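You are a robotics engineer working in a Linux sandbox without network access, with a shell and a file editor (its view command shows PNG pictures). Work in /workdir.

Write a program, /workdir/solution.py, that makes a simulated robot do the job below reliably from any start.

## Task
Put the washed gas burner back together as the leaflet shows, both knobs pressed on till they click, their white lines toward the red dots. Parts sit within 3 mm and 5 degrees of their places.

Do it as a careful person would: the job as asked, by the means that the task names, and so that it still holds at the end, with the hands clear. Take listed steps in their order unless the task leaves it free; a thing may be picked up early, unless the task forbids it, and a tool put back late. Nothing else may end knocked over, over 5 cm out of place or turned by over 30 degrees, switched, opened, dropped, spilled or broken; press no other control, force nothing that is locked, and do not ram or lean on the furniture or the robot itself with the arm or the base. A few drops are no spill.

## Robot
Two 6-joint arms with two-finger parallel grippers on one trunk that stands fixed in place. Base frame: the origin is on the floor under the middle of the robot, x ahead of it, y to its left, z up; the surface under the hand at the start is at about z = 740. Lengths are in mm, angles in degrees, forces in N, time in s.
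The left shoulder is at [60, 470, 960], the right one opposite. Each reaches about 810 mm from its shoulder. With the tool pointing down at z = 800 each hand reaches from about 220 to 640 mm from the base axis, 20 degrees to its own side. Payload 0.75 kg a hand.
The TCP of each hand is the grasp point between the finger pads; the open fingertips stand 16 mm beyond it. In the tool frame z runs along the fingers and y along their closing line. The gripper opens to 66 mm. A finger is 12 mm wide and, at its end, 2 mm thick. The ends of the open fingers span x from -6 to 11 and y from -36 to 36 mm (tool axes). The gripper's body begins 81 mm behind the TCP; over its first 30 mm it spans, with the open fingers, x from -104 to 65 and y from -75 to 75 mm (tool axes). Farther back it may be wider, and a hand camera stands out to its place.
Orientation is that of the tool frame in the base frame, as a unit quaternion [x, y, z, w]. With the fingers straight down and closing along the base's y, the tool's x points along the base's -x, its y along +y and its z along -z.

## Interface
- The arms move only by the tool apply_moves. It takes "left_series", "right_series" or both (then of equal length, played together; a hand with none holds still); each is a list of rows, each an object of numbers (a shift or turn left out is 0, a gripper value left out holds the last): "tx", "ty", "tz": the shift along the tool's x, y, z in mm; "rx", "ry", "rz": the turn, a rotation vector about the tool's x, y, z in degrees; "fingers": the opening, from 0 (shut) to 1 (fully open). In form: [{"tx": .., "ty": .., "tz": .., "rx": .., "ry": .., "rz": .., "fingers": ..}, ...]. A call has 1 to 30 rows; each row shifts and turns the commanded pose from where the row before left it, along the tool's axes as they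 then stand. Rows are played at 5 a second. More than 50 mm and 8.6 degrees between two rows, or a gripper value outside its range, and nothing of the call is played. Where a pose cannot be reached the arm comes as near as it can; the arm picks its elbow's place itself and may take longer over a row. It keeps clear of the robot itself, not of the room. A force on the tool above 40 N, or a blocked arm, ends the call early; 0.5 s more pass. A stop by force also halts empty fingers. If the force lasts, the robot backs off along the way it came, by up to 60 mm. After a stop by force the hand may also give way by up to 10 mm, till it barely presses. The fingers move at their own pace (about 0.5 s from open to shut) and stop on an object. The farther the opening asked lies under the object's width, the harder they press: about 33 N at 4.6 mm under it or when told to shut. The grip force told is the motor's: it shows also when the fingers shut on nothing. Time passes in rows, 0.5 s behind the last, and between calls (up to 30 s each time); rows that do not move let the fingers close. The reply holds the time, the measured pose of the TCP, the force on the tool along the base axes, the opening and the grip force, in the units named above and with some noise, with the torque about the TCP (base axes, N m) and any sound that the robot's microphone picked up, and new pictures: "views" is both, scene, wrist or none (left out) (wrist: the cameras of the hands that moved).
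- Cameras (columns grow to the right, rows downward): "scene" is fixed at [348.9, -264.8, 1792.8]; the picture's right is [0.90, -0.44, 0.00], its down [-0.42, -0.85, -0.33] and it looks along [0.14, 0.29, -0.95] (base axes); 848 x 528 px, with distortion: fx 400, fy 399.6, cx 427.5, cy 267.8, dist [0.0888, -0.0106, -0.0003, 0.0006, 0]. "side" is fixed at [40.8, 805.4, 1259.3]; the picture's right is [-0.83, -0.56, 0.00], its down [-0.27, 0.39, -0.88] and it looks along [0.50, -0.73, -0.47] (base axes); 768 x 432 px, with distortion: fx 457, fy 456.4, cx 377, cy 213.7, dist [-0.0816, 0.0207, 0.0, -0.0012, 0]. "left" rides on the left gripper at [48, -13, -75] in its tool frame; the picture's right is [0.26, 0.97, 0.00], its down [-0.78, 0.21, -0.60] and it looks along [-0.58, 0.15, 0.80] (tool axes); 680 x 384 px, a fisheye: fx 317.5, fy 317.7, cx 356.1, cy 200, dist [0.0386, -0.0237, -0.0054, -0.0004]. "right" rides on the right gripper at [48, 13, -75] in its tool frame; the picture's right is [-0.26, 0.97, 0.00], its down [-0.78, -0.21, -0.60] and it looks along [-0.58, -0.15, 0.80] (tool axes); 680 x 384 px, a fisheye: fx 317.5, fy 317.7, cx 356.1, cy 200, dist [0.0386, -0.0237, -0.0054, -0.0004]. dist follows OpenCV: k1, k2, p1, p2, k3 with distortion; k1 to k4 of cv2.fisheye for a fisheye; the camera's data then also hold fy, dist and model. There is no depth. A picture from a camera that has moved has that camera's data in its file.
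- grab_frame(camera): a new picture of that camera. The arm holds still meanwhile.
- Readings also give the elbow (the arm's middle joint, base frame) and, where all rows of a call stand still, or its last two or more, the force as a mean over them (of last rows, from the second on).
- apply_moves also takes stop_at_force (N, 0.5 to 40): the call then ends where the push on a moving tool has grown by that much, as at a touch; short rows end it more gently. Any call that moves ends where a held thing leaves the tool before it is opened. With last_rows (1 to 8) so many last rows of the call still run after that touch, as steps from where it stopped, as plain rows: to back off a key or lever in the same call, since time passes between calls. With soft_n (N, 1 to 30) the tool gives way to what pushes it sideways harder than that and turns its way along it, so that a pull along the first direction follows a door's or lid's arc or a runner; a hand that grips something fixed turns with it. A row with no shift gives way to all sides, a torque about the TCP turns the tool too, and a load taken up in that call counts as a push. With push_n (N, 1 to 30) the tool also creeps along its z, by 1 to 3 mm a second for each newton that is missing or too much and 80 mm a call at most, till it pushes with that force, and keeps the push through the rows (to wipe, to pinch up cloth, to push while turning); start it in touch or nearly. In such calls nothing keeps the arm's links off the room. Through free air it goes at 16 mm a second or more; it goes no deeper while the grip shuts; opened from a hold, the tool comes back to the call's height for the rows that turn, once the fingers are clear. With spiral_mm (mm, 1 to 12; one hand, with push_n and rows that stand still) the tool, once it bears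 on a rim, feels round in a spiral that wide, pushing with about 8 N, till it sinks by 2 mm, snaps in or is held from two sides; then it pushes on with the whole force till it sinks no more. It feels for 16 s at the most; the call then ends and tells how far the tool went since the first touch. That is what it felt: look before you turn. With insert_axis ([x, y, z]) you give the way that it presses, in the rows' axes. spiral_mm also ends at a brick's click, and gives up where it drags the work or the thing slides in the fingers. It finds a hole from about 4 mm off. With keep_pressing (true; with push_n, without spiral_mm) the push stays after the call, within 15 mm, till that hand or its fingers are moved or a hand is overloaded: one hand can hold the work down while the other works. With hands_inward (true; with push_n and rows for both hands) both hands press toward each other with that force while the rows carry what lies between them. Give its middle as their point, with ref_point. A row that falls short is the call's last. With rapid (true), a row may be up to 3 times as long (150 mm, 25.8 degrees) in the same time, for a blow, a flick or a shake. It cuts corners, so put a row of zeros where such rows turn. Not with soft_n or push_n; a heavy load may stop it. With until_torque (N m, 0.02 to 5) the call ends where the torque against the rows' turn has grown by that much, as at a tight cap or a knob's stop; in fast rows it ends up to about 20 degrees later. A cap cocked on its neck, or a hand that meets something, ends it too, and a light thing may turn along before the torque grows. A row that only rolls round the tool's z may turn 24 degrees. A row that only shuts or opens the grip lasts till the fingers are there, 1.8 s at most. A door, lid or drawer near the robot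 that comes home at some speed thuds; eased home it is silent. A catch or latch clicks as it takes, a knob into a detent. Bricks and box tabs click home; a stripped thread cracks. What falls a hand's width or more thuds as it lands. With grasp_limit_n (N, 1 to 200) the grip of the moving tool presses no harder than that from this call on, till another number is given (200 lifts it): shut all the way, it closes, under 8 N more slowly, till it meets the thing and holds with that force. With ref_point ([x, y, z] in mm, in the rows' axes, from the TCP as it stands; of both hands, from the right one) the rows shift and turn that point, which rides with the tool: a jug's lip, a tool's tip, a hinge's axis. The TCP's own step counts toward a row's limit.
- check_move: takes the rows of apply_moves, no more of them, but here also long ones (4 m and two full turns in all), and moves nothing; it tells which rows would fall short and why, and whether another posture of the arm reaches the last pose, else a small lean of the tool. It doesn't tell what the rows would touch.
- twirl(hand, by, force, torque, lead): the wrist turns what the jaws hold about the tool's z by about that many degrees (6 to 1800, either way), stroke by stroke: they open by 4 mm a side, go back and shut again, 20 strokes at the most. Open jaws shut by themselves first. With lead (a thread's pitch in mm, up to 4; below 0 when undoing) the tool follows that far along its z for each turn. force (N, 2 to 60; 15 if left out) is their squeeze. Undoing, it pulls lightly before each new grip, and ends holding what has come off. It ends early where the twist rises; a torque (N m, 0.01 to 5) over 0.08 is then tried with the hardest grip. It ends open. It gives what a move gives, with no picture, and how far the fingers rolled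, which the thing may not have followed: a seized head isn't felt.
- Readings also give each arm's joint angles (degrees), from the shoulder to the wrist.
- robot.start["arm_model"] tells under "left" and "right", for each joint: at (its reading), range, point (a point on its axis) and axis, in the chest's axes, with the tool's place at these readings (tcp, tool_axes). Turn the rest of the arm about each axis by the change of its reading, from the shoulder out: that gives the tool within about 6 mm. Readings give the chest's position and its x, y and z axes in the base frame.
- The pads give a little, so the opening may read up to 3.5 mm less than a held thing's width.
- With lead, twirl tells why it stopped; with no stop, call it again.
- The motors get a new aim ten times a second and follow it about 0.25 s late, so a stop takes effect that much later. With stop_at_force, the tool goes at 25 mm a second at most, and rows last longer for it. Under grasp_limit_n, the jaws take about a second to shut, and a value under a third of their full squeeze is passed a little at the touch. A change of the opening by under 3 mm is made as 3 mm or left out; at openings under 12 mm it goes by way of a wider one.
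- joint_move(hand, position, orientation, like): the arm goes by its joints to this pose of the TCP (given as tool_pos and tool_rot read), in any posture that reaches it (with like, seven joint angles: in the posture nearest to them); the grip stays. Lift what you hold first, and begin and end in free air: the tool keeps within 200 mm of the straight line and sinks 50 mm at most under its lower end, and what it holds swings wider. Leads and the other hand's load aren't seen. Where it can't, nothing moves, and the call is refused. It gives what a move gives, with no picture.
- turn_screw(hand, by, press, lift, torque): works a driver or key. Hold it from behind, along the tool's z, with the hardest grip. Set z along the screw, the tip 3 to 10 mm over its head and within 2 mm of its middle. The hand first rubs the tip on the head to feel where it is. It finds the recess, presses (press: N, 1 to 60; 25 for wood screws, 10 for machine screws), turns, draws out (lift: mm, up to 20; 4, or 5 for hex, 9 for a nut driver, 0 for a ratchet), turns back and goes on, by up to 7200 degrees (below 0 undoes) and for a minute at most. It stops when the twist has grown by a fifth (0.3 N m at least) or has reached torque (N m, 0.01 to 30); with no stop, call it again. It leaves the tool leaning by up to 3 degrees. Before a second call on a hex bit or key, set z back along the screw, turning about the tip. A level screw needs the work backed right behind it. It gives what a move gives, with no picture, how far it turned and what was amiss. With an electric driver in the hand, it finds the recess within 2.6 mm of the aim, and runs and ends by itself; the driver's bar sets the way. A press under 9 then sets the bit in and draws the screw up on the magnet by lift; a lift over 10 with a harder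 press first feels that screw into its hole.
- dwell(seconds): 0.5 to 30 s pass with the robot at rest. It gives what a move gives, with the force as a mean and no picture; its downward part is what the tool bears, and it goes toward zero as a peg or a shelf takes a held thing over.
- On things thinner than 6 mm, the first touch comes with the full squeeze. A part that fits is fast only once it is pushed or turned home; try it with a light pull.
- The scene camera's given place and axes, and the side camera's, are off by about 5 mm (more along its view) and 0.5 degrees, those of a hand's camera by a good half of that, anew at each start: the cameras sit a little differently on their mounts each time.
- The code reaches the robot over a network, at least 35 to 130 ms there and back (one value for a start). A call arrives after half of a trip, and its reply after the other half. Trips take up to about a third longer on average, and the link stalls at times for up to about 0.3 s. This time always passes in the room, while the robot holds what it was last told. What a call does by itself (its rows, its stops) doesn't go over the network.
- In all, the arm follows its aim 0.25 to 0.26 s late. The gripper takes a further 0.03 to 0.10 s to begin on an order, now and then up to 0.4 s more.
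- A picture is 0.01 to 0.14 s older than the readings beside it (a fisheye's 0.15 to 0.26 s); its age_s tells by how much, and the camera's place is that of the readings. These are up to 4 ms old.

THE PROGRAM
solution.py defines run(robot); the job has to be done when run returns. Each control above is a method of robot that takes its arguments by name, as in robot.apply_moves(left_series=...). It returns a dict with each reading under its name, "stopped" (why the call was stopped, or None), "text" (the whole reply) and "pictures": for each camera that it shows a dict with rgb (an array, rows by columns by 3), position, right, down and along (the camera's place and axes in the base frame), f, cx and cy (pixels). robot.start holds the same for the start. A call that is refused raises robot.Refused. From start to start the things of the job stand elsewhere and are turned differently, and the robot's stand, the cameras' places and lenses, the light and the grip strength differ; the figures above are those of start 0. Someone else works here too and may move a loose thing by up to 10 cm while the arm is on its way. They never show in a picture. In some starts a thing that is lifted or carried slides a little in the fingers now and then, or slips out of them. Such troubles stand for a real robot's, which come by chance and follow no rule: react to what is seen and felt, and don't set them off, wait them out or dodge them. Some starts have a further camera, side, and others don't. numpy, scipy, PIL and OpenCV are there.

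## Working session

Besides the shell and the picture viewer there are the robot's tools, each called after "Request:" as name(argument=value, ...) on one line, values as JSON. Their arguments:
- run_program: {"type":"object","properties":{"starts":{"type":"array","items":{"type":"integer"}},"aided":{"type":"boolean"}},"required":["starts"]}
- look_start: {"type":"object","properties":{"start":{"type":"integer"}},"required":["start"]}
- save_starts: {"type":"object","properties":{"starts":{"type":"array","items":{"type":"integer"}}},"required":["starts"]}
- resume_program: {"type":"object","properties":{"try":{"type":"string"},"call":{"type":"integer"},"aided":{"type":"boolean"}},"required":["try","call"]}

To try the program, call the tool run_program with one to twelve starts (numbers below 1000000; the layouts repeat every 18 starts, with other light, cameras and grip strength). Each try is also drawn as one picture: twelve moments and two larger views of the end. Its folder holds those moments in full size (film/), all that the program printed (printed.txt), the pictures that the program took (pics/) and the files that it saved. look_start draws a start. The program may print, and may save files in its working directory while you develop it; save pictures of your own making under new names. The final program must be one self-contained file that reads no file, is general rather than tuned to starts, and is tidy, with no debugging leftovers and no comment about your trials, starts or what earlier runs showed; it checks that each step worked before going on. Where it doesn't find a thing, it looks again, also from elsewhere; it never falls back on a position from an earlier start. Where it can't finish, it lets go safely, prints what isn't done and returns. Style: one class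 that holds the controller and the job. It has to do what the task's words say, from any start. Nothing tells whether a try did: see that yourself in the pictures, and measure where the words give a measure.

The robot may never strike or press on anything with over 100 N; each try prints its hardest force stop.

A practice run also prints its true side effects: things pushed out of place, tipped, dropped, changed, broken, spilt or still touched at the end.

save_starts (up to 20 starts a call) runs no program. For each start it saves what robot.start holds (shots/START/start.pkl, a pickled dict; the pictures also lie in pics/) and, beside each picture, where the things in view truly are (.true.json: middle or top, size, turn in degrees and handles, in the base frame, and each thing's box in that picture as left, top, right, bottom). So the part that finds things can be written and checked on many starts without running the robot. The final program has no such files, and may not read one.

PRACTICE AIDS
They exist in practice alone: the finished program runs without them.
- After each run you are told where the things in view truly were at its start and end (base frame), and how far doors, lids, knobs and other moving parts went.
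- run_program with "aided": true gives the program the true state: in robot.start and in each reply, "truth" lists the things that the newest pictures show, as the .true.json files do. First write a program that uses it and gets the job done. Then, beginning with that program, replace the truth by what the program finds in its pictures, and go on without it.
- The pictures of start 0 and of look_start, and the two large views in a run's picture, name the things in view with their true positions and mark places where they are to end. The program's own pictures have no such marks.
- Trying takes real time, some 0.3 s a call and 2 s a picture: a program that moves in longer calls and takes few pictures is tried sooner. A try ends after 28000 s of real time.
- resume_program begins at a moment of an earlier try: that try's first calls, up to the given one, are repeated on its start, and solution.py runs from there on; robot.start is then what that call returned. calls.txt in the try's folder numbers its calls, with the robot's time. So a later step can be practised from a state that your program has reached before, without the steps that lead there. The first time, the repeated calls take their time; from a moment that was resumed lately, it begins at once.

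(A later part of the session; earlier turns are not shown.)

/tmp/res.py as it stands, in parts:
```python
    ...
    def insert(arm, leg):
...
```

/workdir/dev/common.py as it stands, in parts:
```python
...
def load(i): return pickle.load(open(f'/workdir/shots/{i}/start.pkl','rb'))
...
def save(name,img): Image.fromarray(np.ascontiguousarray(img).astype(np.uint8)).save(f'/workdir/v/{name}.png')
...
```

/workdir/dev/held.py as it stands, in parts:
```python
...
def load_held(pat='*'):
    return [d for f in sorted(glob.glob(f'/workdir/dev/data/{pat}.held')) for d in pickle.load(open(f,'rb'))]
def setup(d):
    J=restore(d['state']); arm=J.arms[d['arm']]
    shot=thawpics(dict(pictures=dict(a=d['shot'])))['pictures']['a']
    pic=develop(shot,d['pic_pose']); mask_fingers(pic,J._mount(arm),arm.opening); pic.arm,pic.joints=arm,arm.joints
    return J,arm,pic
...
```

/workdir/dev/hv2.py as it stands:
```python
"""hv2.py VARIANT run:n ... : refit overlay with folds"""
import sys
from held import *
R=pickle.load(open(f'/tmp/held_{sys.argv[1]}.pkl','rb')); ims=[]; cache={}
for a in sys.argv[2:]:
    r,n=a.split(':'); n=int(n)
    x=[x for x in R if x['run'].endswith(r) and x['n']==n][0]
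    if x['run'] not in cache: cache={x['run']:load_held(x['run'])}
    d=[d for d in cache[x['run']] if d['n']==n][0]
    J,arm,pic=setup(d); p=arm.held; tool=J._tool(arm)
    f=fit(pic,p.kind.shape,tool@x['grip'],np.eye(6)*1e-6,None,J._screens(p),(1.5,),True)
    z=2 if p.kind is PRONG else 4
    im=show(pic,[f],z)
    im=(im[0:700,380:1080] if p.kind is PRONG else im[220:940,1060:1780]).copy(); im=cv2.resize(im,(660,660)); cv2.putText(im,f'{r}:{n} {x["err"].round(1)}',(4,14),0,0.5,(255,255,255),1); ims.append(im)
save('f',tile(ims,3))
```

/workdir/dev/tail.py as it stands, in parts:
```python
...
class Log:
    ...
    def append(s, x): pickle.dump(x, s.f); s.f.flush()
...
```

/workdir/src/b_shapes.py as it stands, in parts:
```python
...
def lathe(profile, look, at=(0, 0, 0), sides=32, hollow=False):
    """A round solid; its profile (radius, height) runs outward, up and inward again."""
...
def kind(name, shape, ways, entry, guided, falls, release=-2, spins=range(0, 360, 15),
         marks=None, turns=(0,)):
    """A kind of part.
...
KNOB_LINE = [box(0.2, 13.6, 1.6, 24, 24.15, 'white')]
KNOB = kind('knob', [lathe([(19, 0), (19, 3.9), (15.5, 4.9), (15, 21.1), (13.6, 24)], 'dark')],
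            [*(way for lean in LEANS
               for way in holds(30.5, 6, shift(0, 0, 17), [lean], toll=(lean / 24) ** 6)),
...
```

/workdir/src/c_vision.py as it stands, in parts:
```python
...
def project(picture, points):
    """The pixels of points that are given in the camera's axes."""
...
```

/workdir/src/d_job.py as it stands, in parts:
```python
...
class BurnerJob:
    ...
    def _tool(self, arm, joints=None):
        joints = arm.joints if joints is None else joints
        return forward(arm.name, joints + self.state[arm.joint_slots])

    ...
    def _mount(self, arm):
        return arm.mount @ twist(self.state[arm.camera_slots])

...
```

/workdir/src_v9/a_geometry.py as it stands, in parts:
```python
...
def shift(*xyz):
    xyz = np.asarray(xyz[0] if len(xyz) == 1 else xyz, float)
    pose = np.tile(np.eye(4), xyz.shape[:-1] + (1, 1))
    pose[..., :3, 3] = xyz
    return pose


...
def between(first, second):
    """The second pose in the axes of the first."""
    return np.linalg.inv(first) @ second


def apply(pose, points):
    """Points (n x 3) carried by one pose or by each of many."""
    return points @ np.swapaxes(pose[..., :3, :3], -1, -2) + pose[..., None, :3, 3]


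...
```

View /workdir/v/f.png

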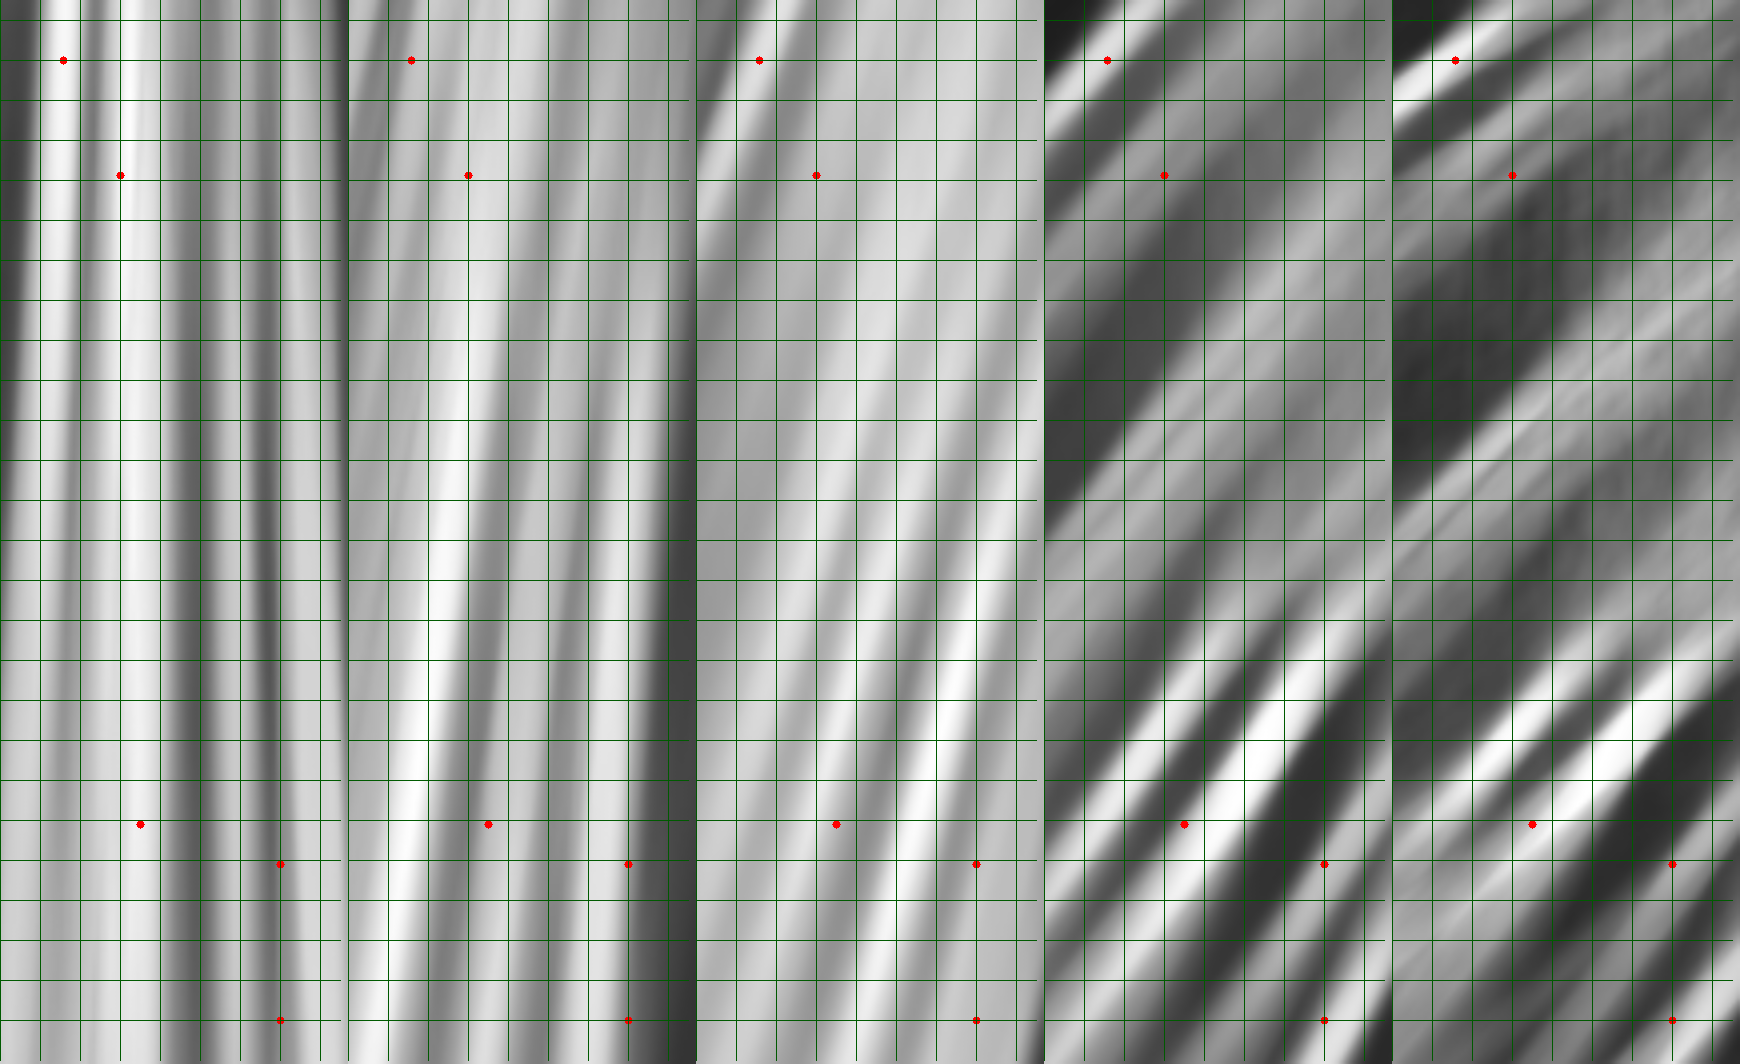

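```bash
cd /workdir; python - <<'E'
p='src/b_shapes.py'; s=open(p).read()
s=s.replace("""KNOB = kind('knob', [lathe([(19, 0), (19, 3.9), (15.5, 4.9), (15, 21.1), (13.6, 24)], 'dark')],""","""KNOB = kind('knob',
            [lathe([(19, 0), (19, 3.7), (17.5, 6.6), (15.3, 6.6), (15, 21.1), (13.6, 24)], 'dark')],""")
open(p,'w').write(s)
E
cd dev; python /tmp/h5.py knob | cut -c1-170; python hv2.py b 187:838 192:730 189:933 187:954 183:1010 197:956
```

```text
knob 139 near 77 rms near [1.32 1.2  2.7  3.09 2.64] all [ 1.33  1.23  2.43  2.66 23.72] bad 31 near 16
    rt1 1039 0 317   [-1.  -0.8 -0.2  0.9 78.5] moved [-0.1  0.1  0.4 -0.  -0.3 -0. ] [1, 0.77, 218]
    rt1 1042 1 317   [  0.8  -0.8  -0.4   0.9 119.3] moved [-0.1 -0.1  0.7 -0.  -1.   0.1] [4, 0.81, 212]
    rt1 1063 0 128   [ 0.9  0.7 -1.3 -0.6  6.3] moved [ -3.4  -0.8   0.9  24.1   1.7 121.4] [14, 0.79, 215]
    rt1 1223 2 42 N [ 0.1 -0.2 -3.  17.6 21.1] moved [ -7.5   0.5  -8.6   4.1 -15.9  -4.6] [14, 0.46, 204]
    t10 886 0 569   [  1.2  -0.4  -0.9  -0.8 -55.8] moved [-0.1  0.   0.2  0.  -0.5  0. ] [0, 1.0, 94]
    t10 889 1 569   [ -0.7   0.6  -1.7   0.8 -85. ] moved [ 0.  -0.2 -0.   0.2  0.2  0.1] [16, 0.94, 93]
    t10 910 0 111   [  4.9  -0.5  -5.3  -2.1 104.6] moved [   0.9    0.4    1.2    2.4   -1.3 -123.2] [5, 0.64, 201]
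    t10 915 2 110 N [-2.5  1.7 -3.5  1.  -1.2] moved [-0.  -0.   0.1  0.1  0.   0. ] [3, 0.73, 200]
    t10 930 3 110 N [-2.   2.5 -2.5 -0.1 -0.5] moved [ 0.7  0.1 -1.   0.  -5.4 -0.2] [2, 0.76, 168]
    t13 903 2 190 N [ 2.6 -2.7 -0.3  1.7  0.8] moved [-1.   0.   0.4 -0.8  2.6 -1.9] [16, 0.74, 152]
    t13 953 1 112 N [-0.5 -2.5 -1.5  1.1  3.6] moved [-0.5  0.2  0.6  0.2 -0.6 -1.6] [1, 0.8, 205]
    t14 988 0 506   [  -0.1    1.8    0.1   -0.2 -114.4] moved [ 0.3  0.2 -0.3  0.1  0.8 -0.1] [1, 0.7, 135]
    t14 991 1 506   [ 3.5 -4.3 -1.5  1.  43.6] moved [-0.3  0.3  1.2 -0.  -1.1  0. ] [14, 0.9, 135]
    t14 1014 2 506   [ 3.7 -4.7 -2.6  0.4 31.9] moved [-0.9 -0.1  0.1 -0.1  0.2  0.1] [6, 0.92, 100]
    t14 1034 0 42   [-2.6 -0.2 -0.2 -1.7 31.7] moved [ 2.  -0.6  0.1  0.6  0.8 -0.2] [6, 0.71, 211]
    182 703 0 188   [ 0.  -0.8 -0.2  1.1 -3.3] moved [-1.9  0.  -0.2  1.   1.7  2.4] [14, 0.82, 229]
    182 810 0 474   [ -0.    0.2  -0.4   0.4 -86.3] moved [-1.8 -0.1 -0.5 -0.1 -1.  -0.1] [4, 0.9, 145]
    182 813 1 474   [  -1.2   -0.6   -0.7    0.3 -106. ] moved [-0.1  0.   0.2  0.   0.3  0.1] [15, 0.92, 145]
    182 835 0 81   [ 2.4  0.5 -3.7  2.8 15. ] moved [ -2.2  -0.    5.9   5.2   2.9 -39.7] [15, 0.77, 193]
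    183 937 2 82 N [-0.6 -0.  -3.7  2.1  0.6] moved [-0.1  0.1  0.3  0.1 -1.2  0. ] [4, 0.81, 201]
    183 1010 3 98 N [ 1.5  0.5 -3.5  2.2  1.2] moved [ 0.   0.3  0.6 -0.1 -3.4  0.8] [3, 0.77, 158]
    184 1327 2 117 N [ 2.8 -2.4 -7.3 -6.5  1.8] moved [ 0.4 -0.4  0.1  0.1  0.9 -0.9] [6, 0.48, 199]
    184 1338 3 117 N [ 2.4 -1.1 -7.2 -7.   1.3] moved [ 0.4 -0.2 -0.8  0.   2.8  0.7] [6, 0.5, 201]
    184 1358 4 117 N [ 1.8 -1.2 -4.5 -1.3  0. ] moved [ 0.7  0.5 -2.5 -0.1  2.7  0.8] [4, 0.57, 206]
    184 1415 2 117 N [ 1.5  0.1 -2.7  4.8 -1.3] moved [ 0.1  0.1 -0.2 -0.1  1.1  0.3] [1, 0.76, 150]
    187 915 2 117 N [ 1.7 -2.  -3.9  1.5 -0.2] moved [-0.1  0.2  0.3 -0.2 -1.2 -0.3] [1, 0.81, 162]
    187 936 0 119   [ 2.1 -0.5 -2.8  5.9  0.5] moved [-1.9  0.2  2.7 -0.3  6.  -0.7] [15, 0.8, 202]
    187 939 1 119 N [ 2.  -0.7 -3.8  5.4  0.8] moved [-0.  -0.   0.1  0.2  0.1  0.2] [0, 0.74, 202]
    187 954 2 119 N [ 1.5 -1.  -3.7  6.8  0.1] moved [-0.1  0.   0.   0.1  0.1  0.2] [0, 0.77, 154]
    192 707 2 117 N [ 1.7  0.2 -3.6  1.7 -0.6] moved [-0.2  0.  -0.2 -0.1  0.9  0.5] [3, 0.82, 150]
    197 915 2 164 N [ 2.4 -2.3 -1.9  1.3 -0.8] moved [-0.4  0.2  0.2 -0.1  1.8 -0.3] [4, 0.69, 155]
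```

View /workdir/v/f.png

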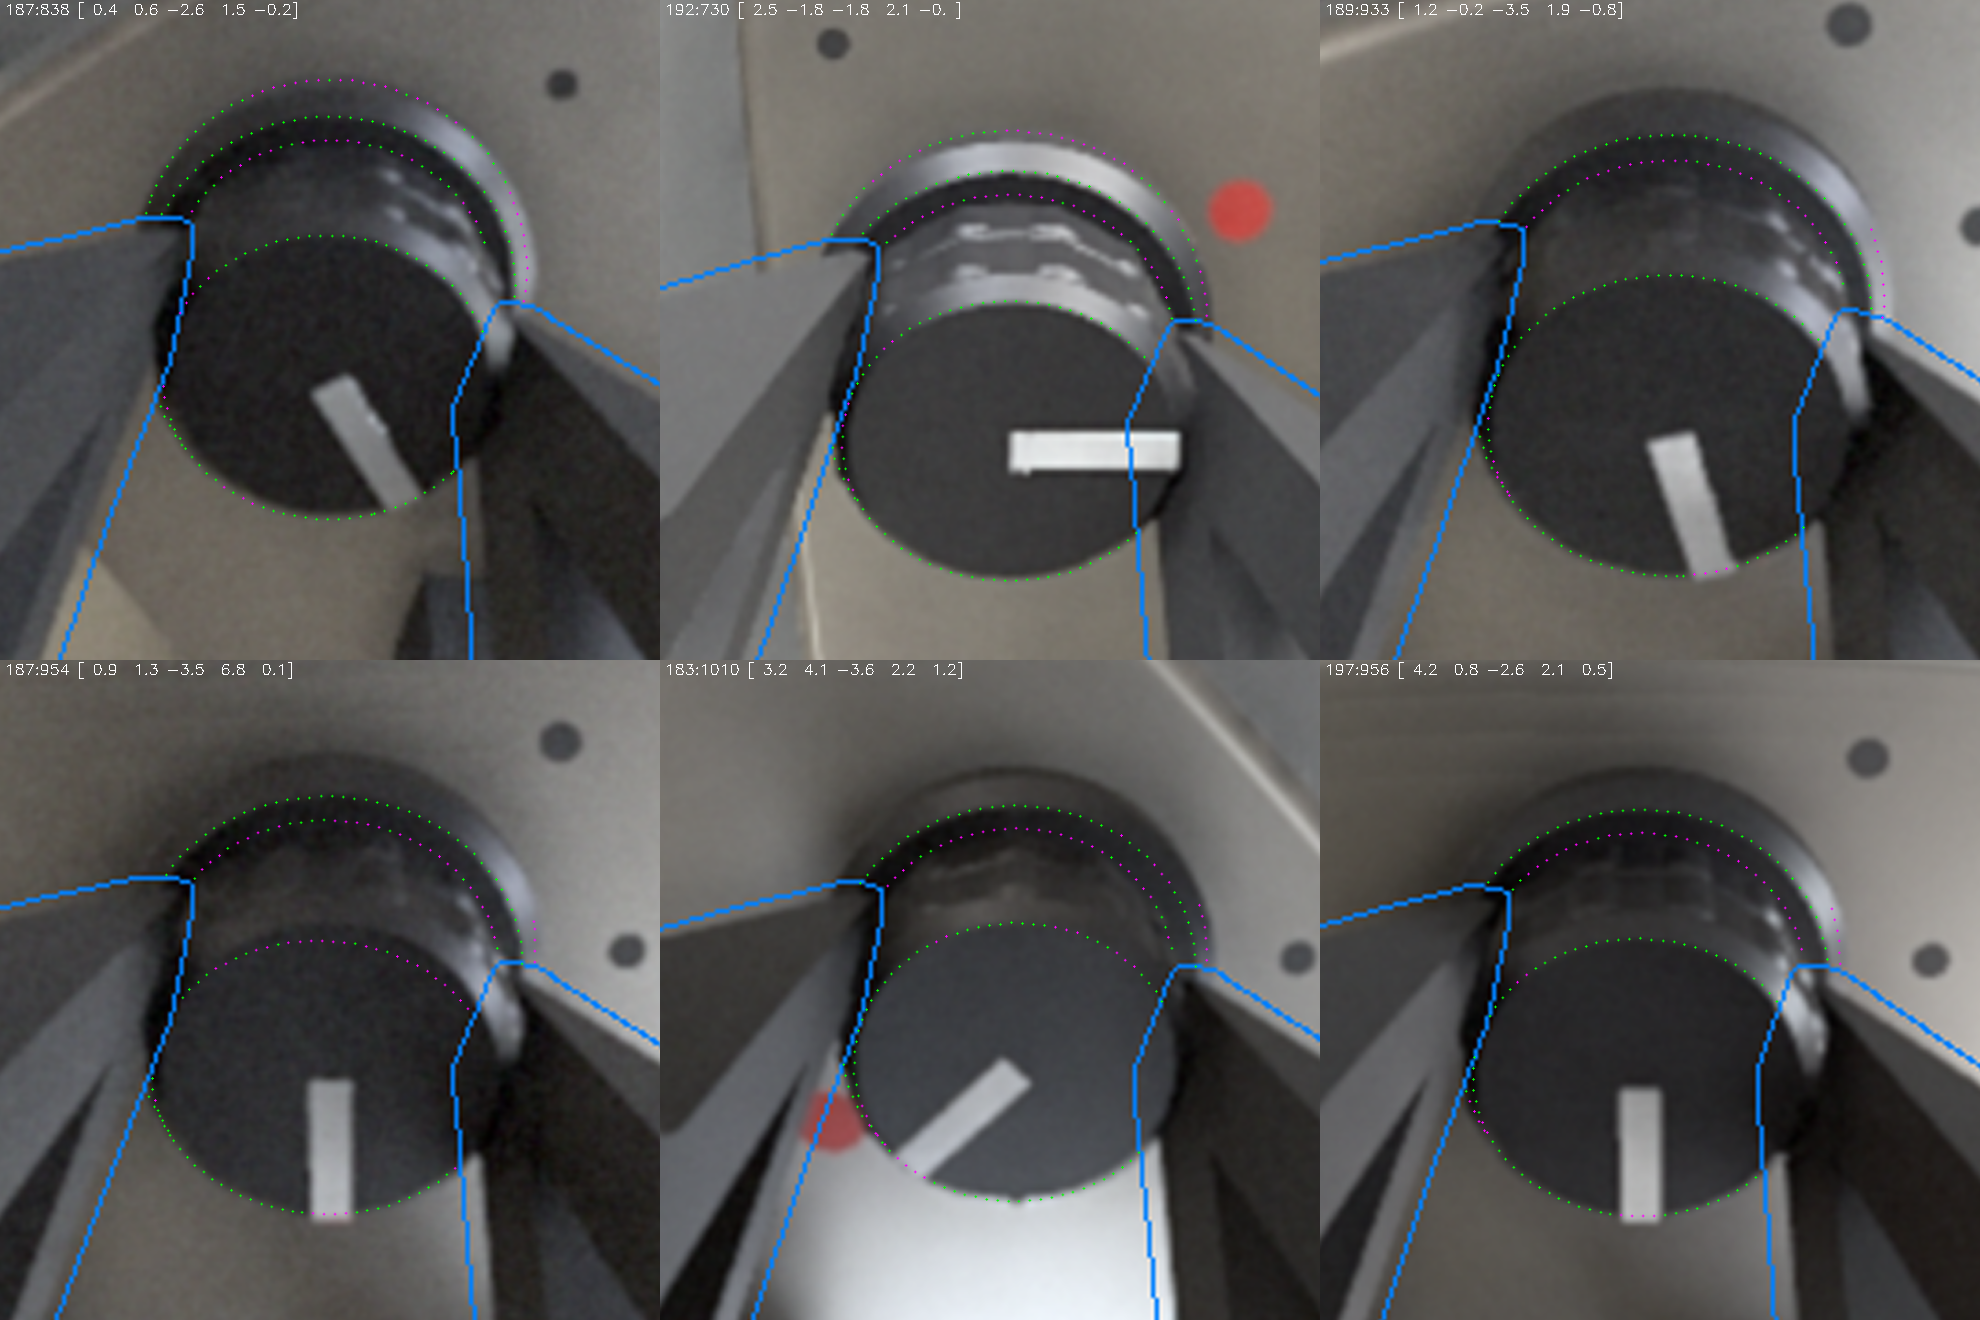

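```bash
cd /workdir/dev; cat > /tmp/k2.py <<'E'
import sys; sys.path.insert(0,'/workdir/dev')
from t_held import *
from scipy.optimize import minimize
R=[r for r in pickle.load(open('/tmp/held_a.pkl','rb')) if r['kind']=='knob']; 
O=pickle.load(open('/tmp/held_old.pkl','rb'))
S=[]
for run in sorted({r['run'] for r in R}):
    D={d['n']:d for d in load_held(run)}
    for r in R:
        if r['run']!=run: continue
        d=D[r['n']]
        if not d['truth'] or d['truth']['tilt']>1.6: continue
        J,arm,pic=setup(d); W=d['world']; G=r['grip']
        zo=np.nanmedian([o['err'][2] for o in O if o['run']==run and o['arm']==r['arm'] and o['kind']!='knob' and o['kind']!='pan prong'] or [0])
        T=W@G@shift(0,0,24); T[:3,:3]=np.eye(3); cam=(W@J._mount(arm))[:3,3]
        z=d['truth']['centre'][2]+12+zo; T[:3,3]=cam+(T[:3,3]-cam)*(z-cam[2])/(T[2,3]-cam[2])
        P=J._tool(arm)@np.linalg.inv(W)@T@shift(0,0,-24)
        g=np.log(pic.rgb.sum(2)+40); mag=np.minimum(np.hypot(cv2.Sobel(g,cv2.CV_32F,1,0),cv2.Sobel(g,cv2.CV_32F,0,1)),1.2)*pic.free
        S.append((pic,P,cv2.GaussianBlur(mag,(0,0),.5)))
print(len(S))
def strength(s,r,z,half,P=None):
    pic,P0,mag=s; P=P0 if P is None else P; eye=between(P,pic.pose)[:3,3]; ang=np.arctan2(eye[1],eye[0])+np.radians(np.arange(-half,half,3.))
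    uv=project(pic,apply(between(pic.pose,P),np.stack([r*np.cos(ang),r*np.sin(ang),z+0*ang],-1))).astype(np.float32)
    return cv2.remap(mag,uv[None],None,cv2.INTER_LINEAR).mean()
best=[]
for k,s in enumerate(S):
    c=max(((strength(s,r,24,180,s[1]@shift(x,y,0)),r,x,y) for r in np.arange(12.6,14.3,.2) for x in np.arange(-.9,1,.3) for y in np.arange(-.9,1,.3)))
    m=minimize(lambda v:-strength(s,v[0],24,180,s[1]@shift(v[1],v[2],0)),c[1:],method='Nelder-Mead',options=dict(initial_simplex=np.array(c[1:])+np.vstack([np.zeros(3),.15*np.eye(3)]))).x
    S[k]=(s[0],s[1]@shift(m[1],m[2],0),s[2]); best.append(m[0])
print('r_top',np.percentile(best,[10,25,50,75,90]))
rs,zs=np.arange(14,20.1,.1),np.arange(-1,10.1,.2)
M=np.array([[np.mean([strength(s,r,z,75) for s in S]) for r in rs] for z in zs])
im=cv2.cvtColor(cv2.resize((255*(M/M.max())**2)[::-1].astype(np.uint8),None,fx=10,fy=20,interpolation=cv2.INTER_CUBIC),cv2.COLOR_GRAY2RGB)
for r_ in range(14,21): cv2.line(im,((r_-14)*100+5,0),((r_-14)*100+5,1200),(0,120,0))
for z_ in range(-1,11): cv2.line(im,(0,(10-z_)*100+10),(700,(10-z_)*100+10),(0,120,0))
save('f',im); i,j=np.unravel_index(M.argmax(),M.shape); print(rs[j],zs[i])
E
python /tmp/k2.py
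```

```text
97
r_top [12.59 12.65 12.77 12.89 13.02]
16.99999999999999 7.1999999999999975
```

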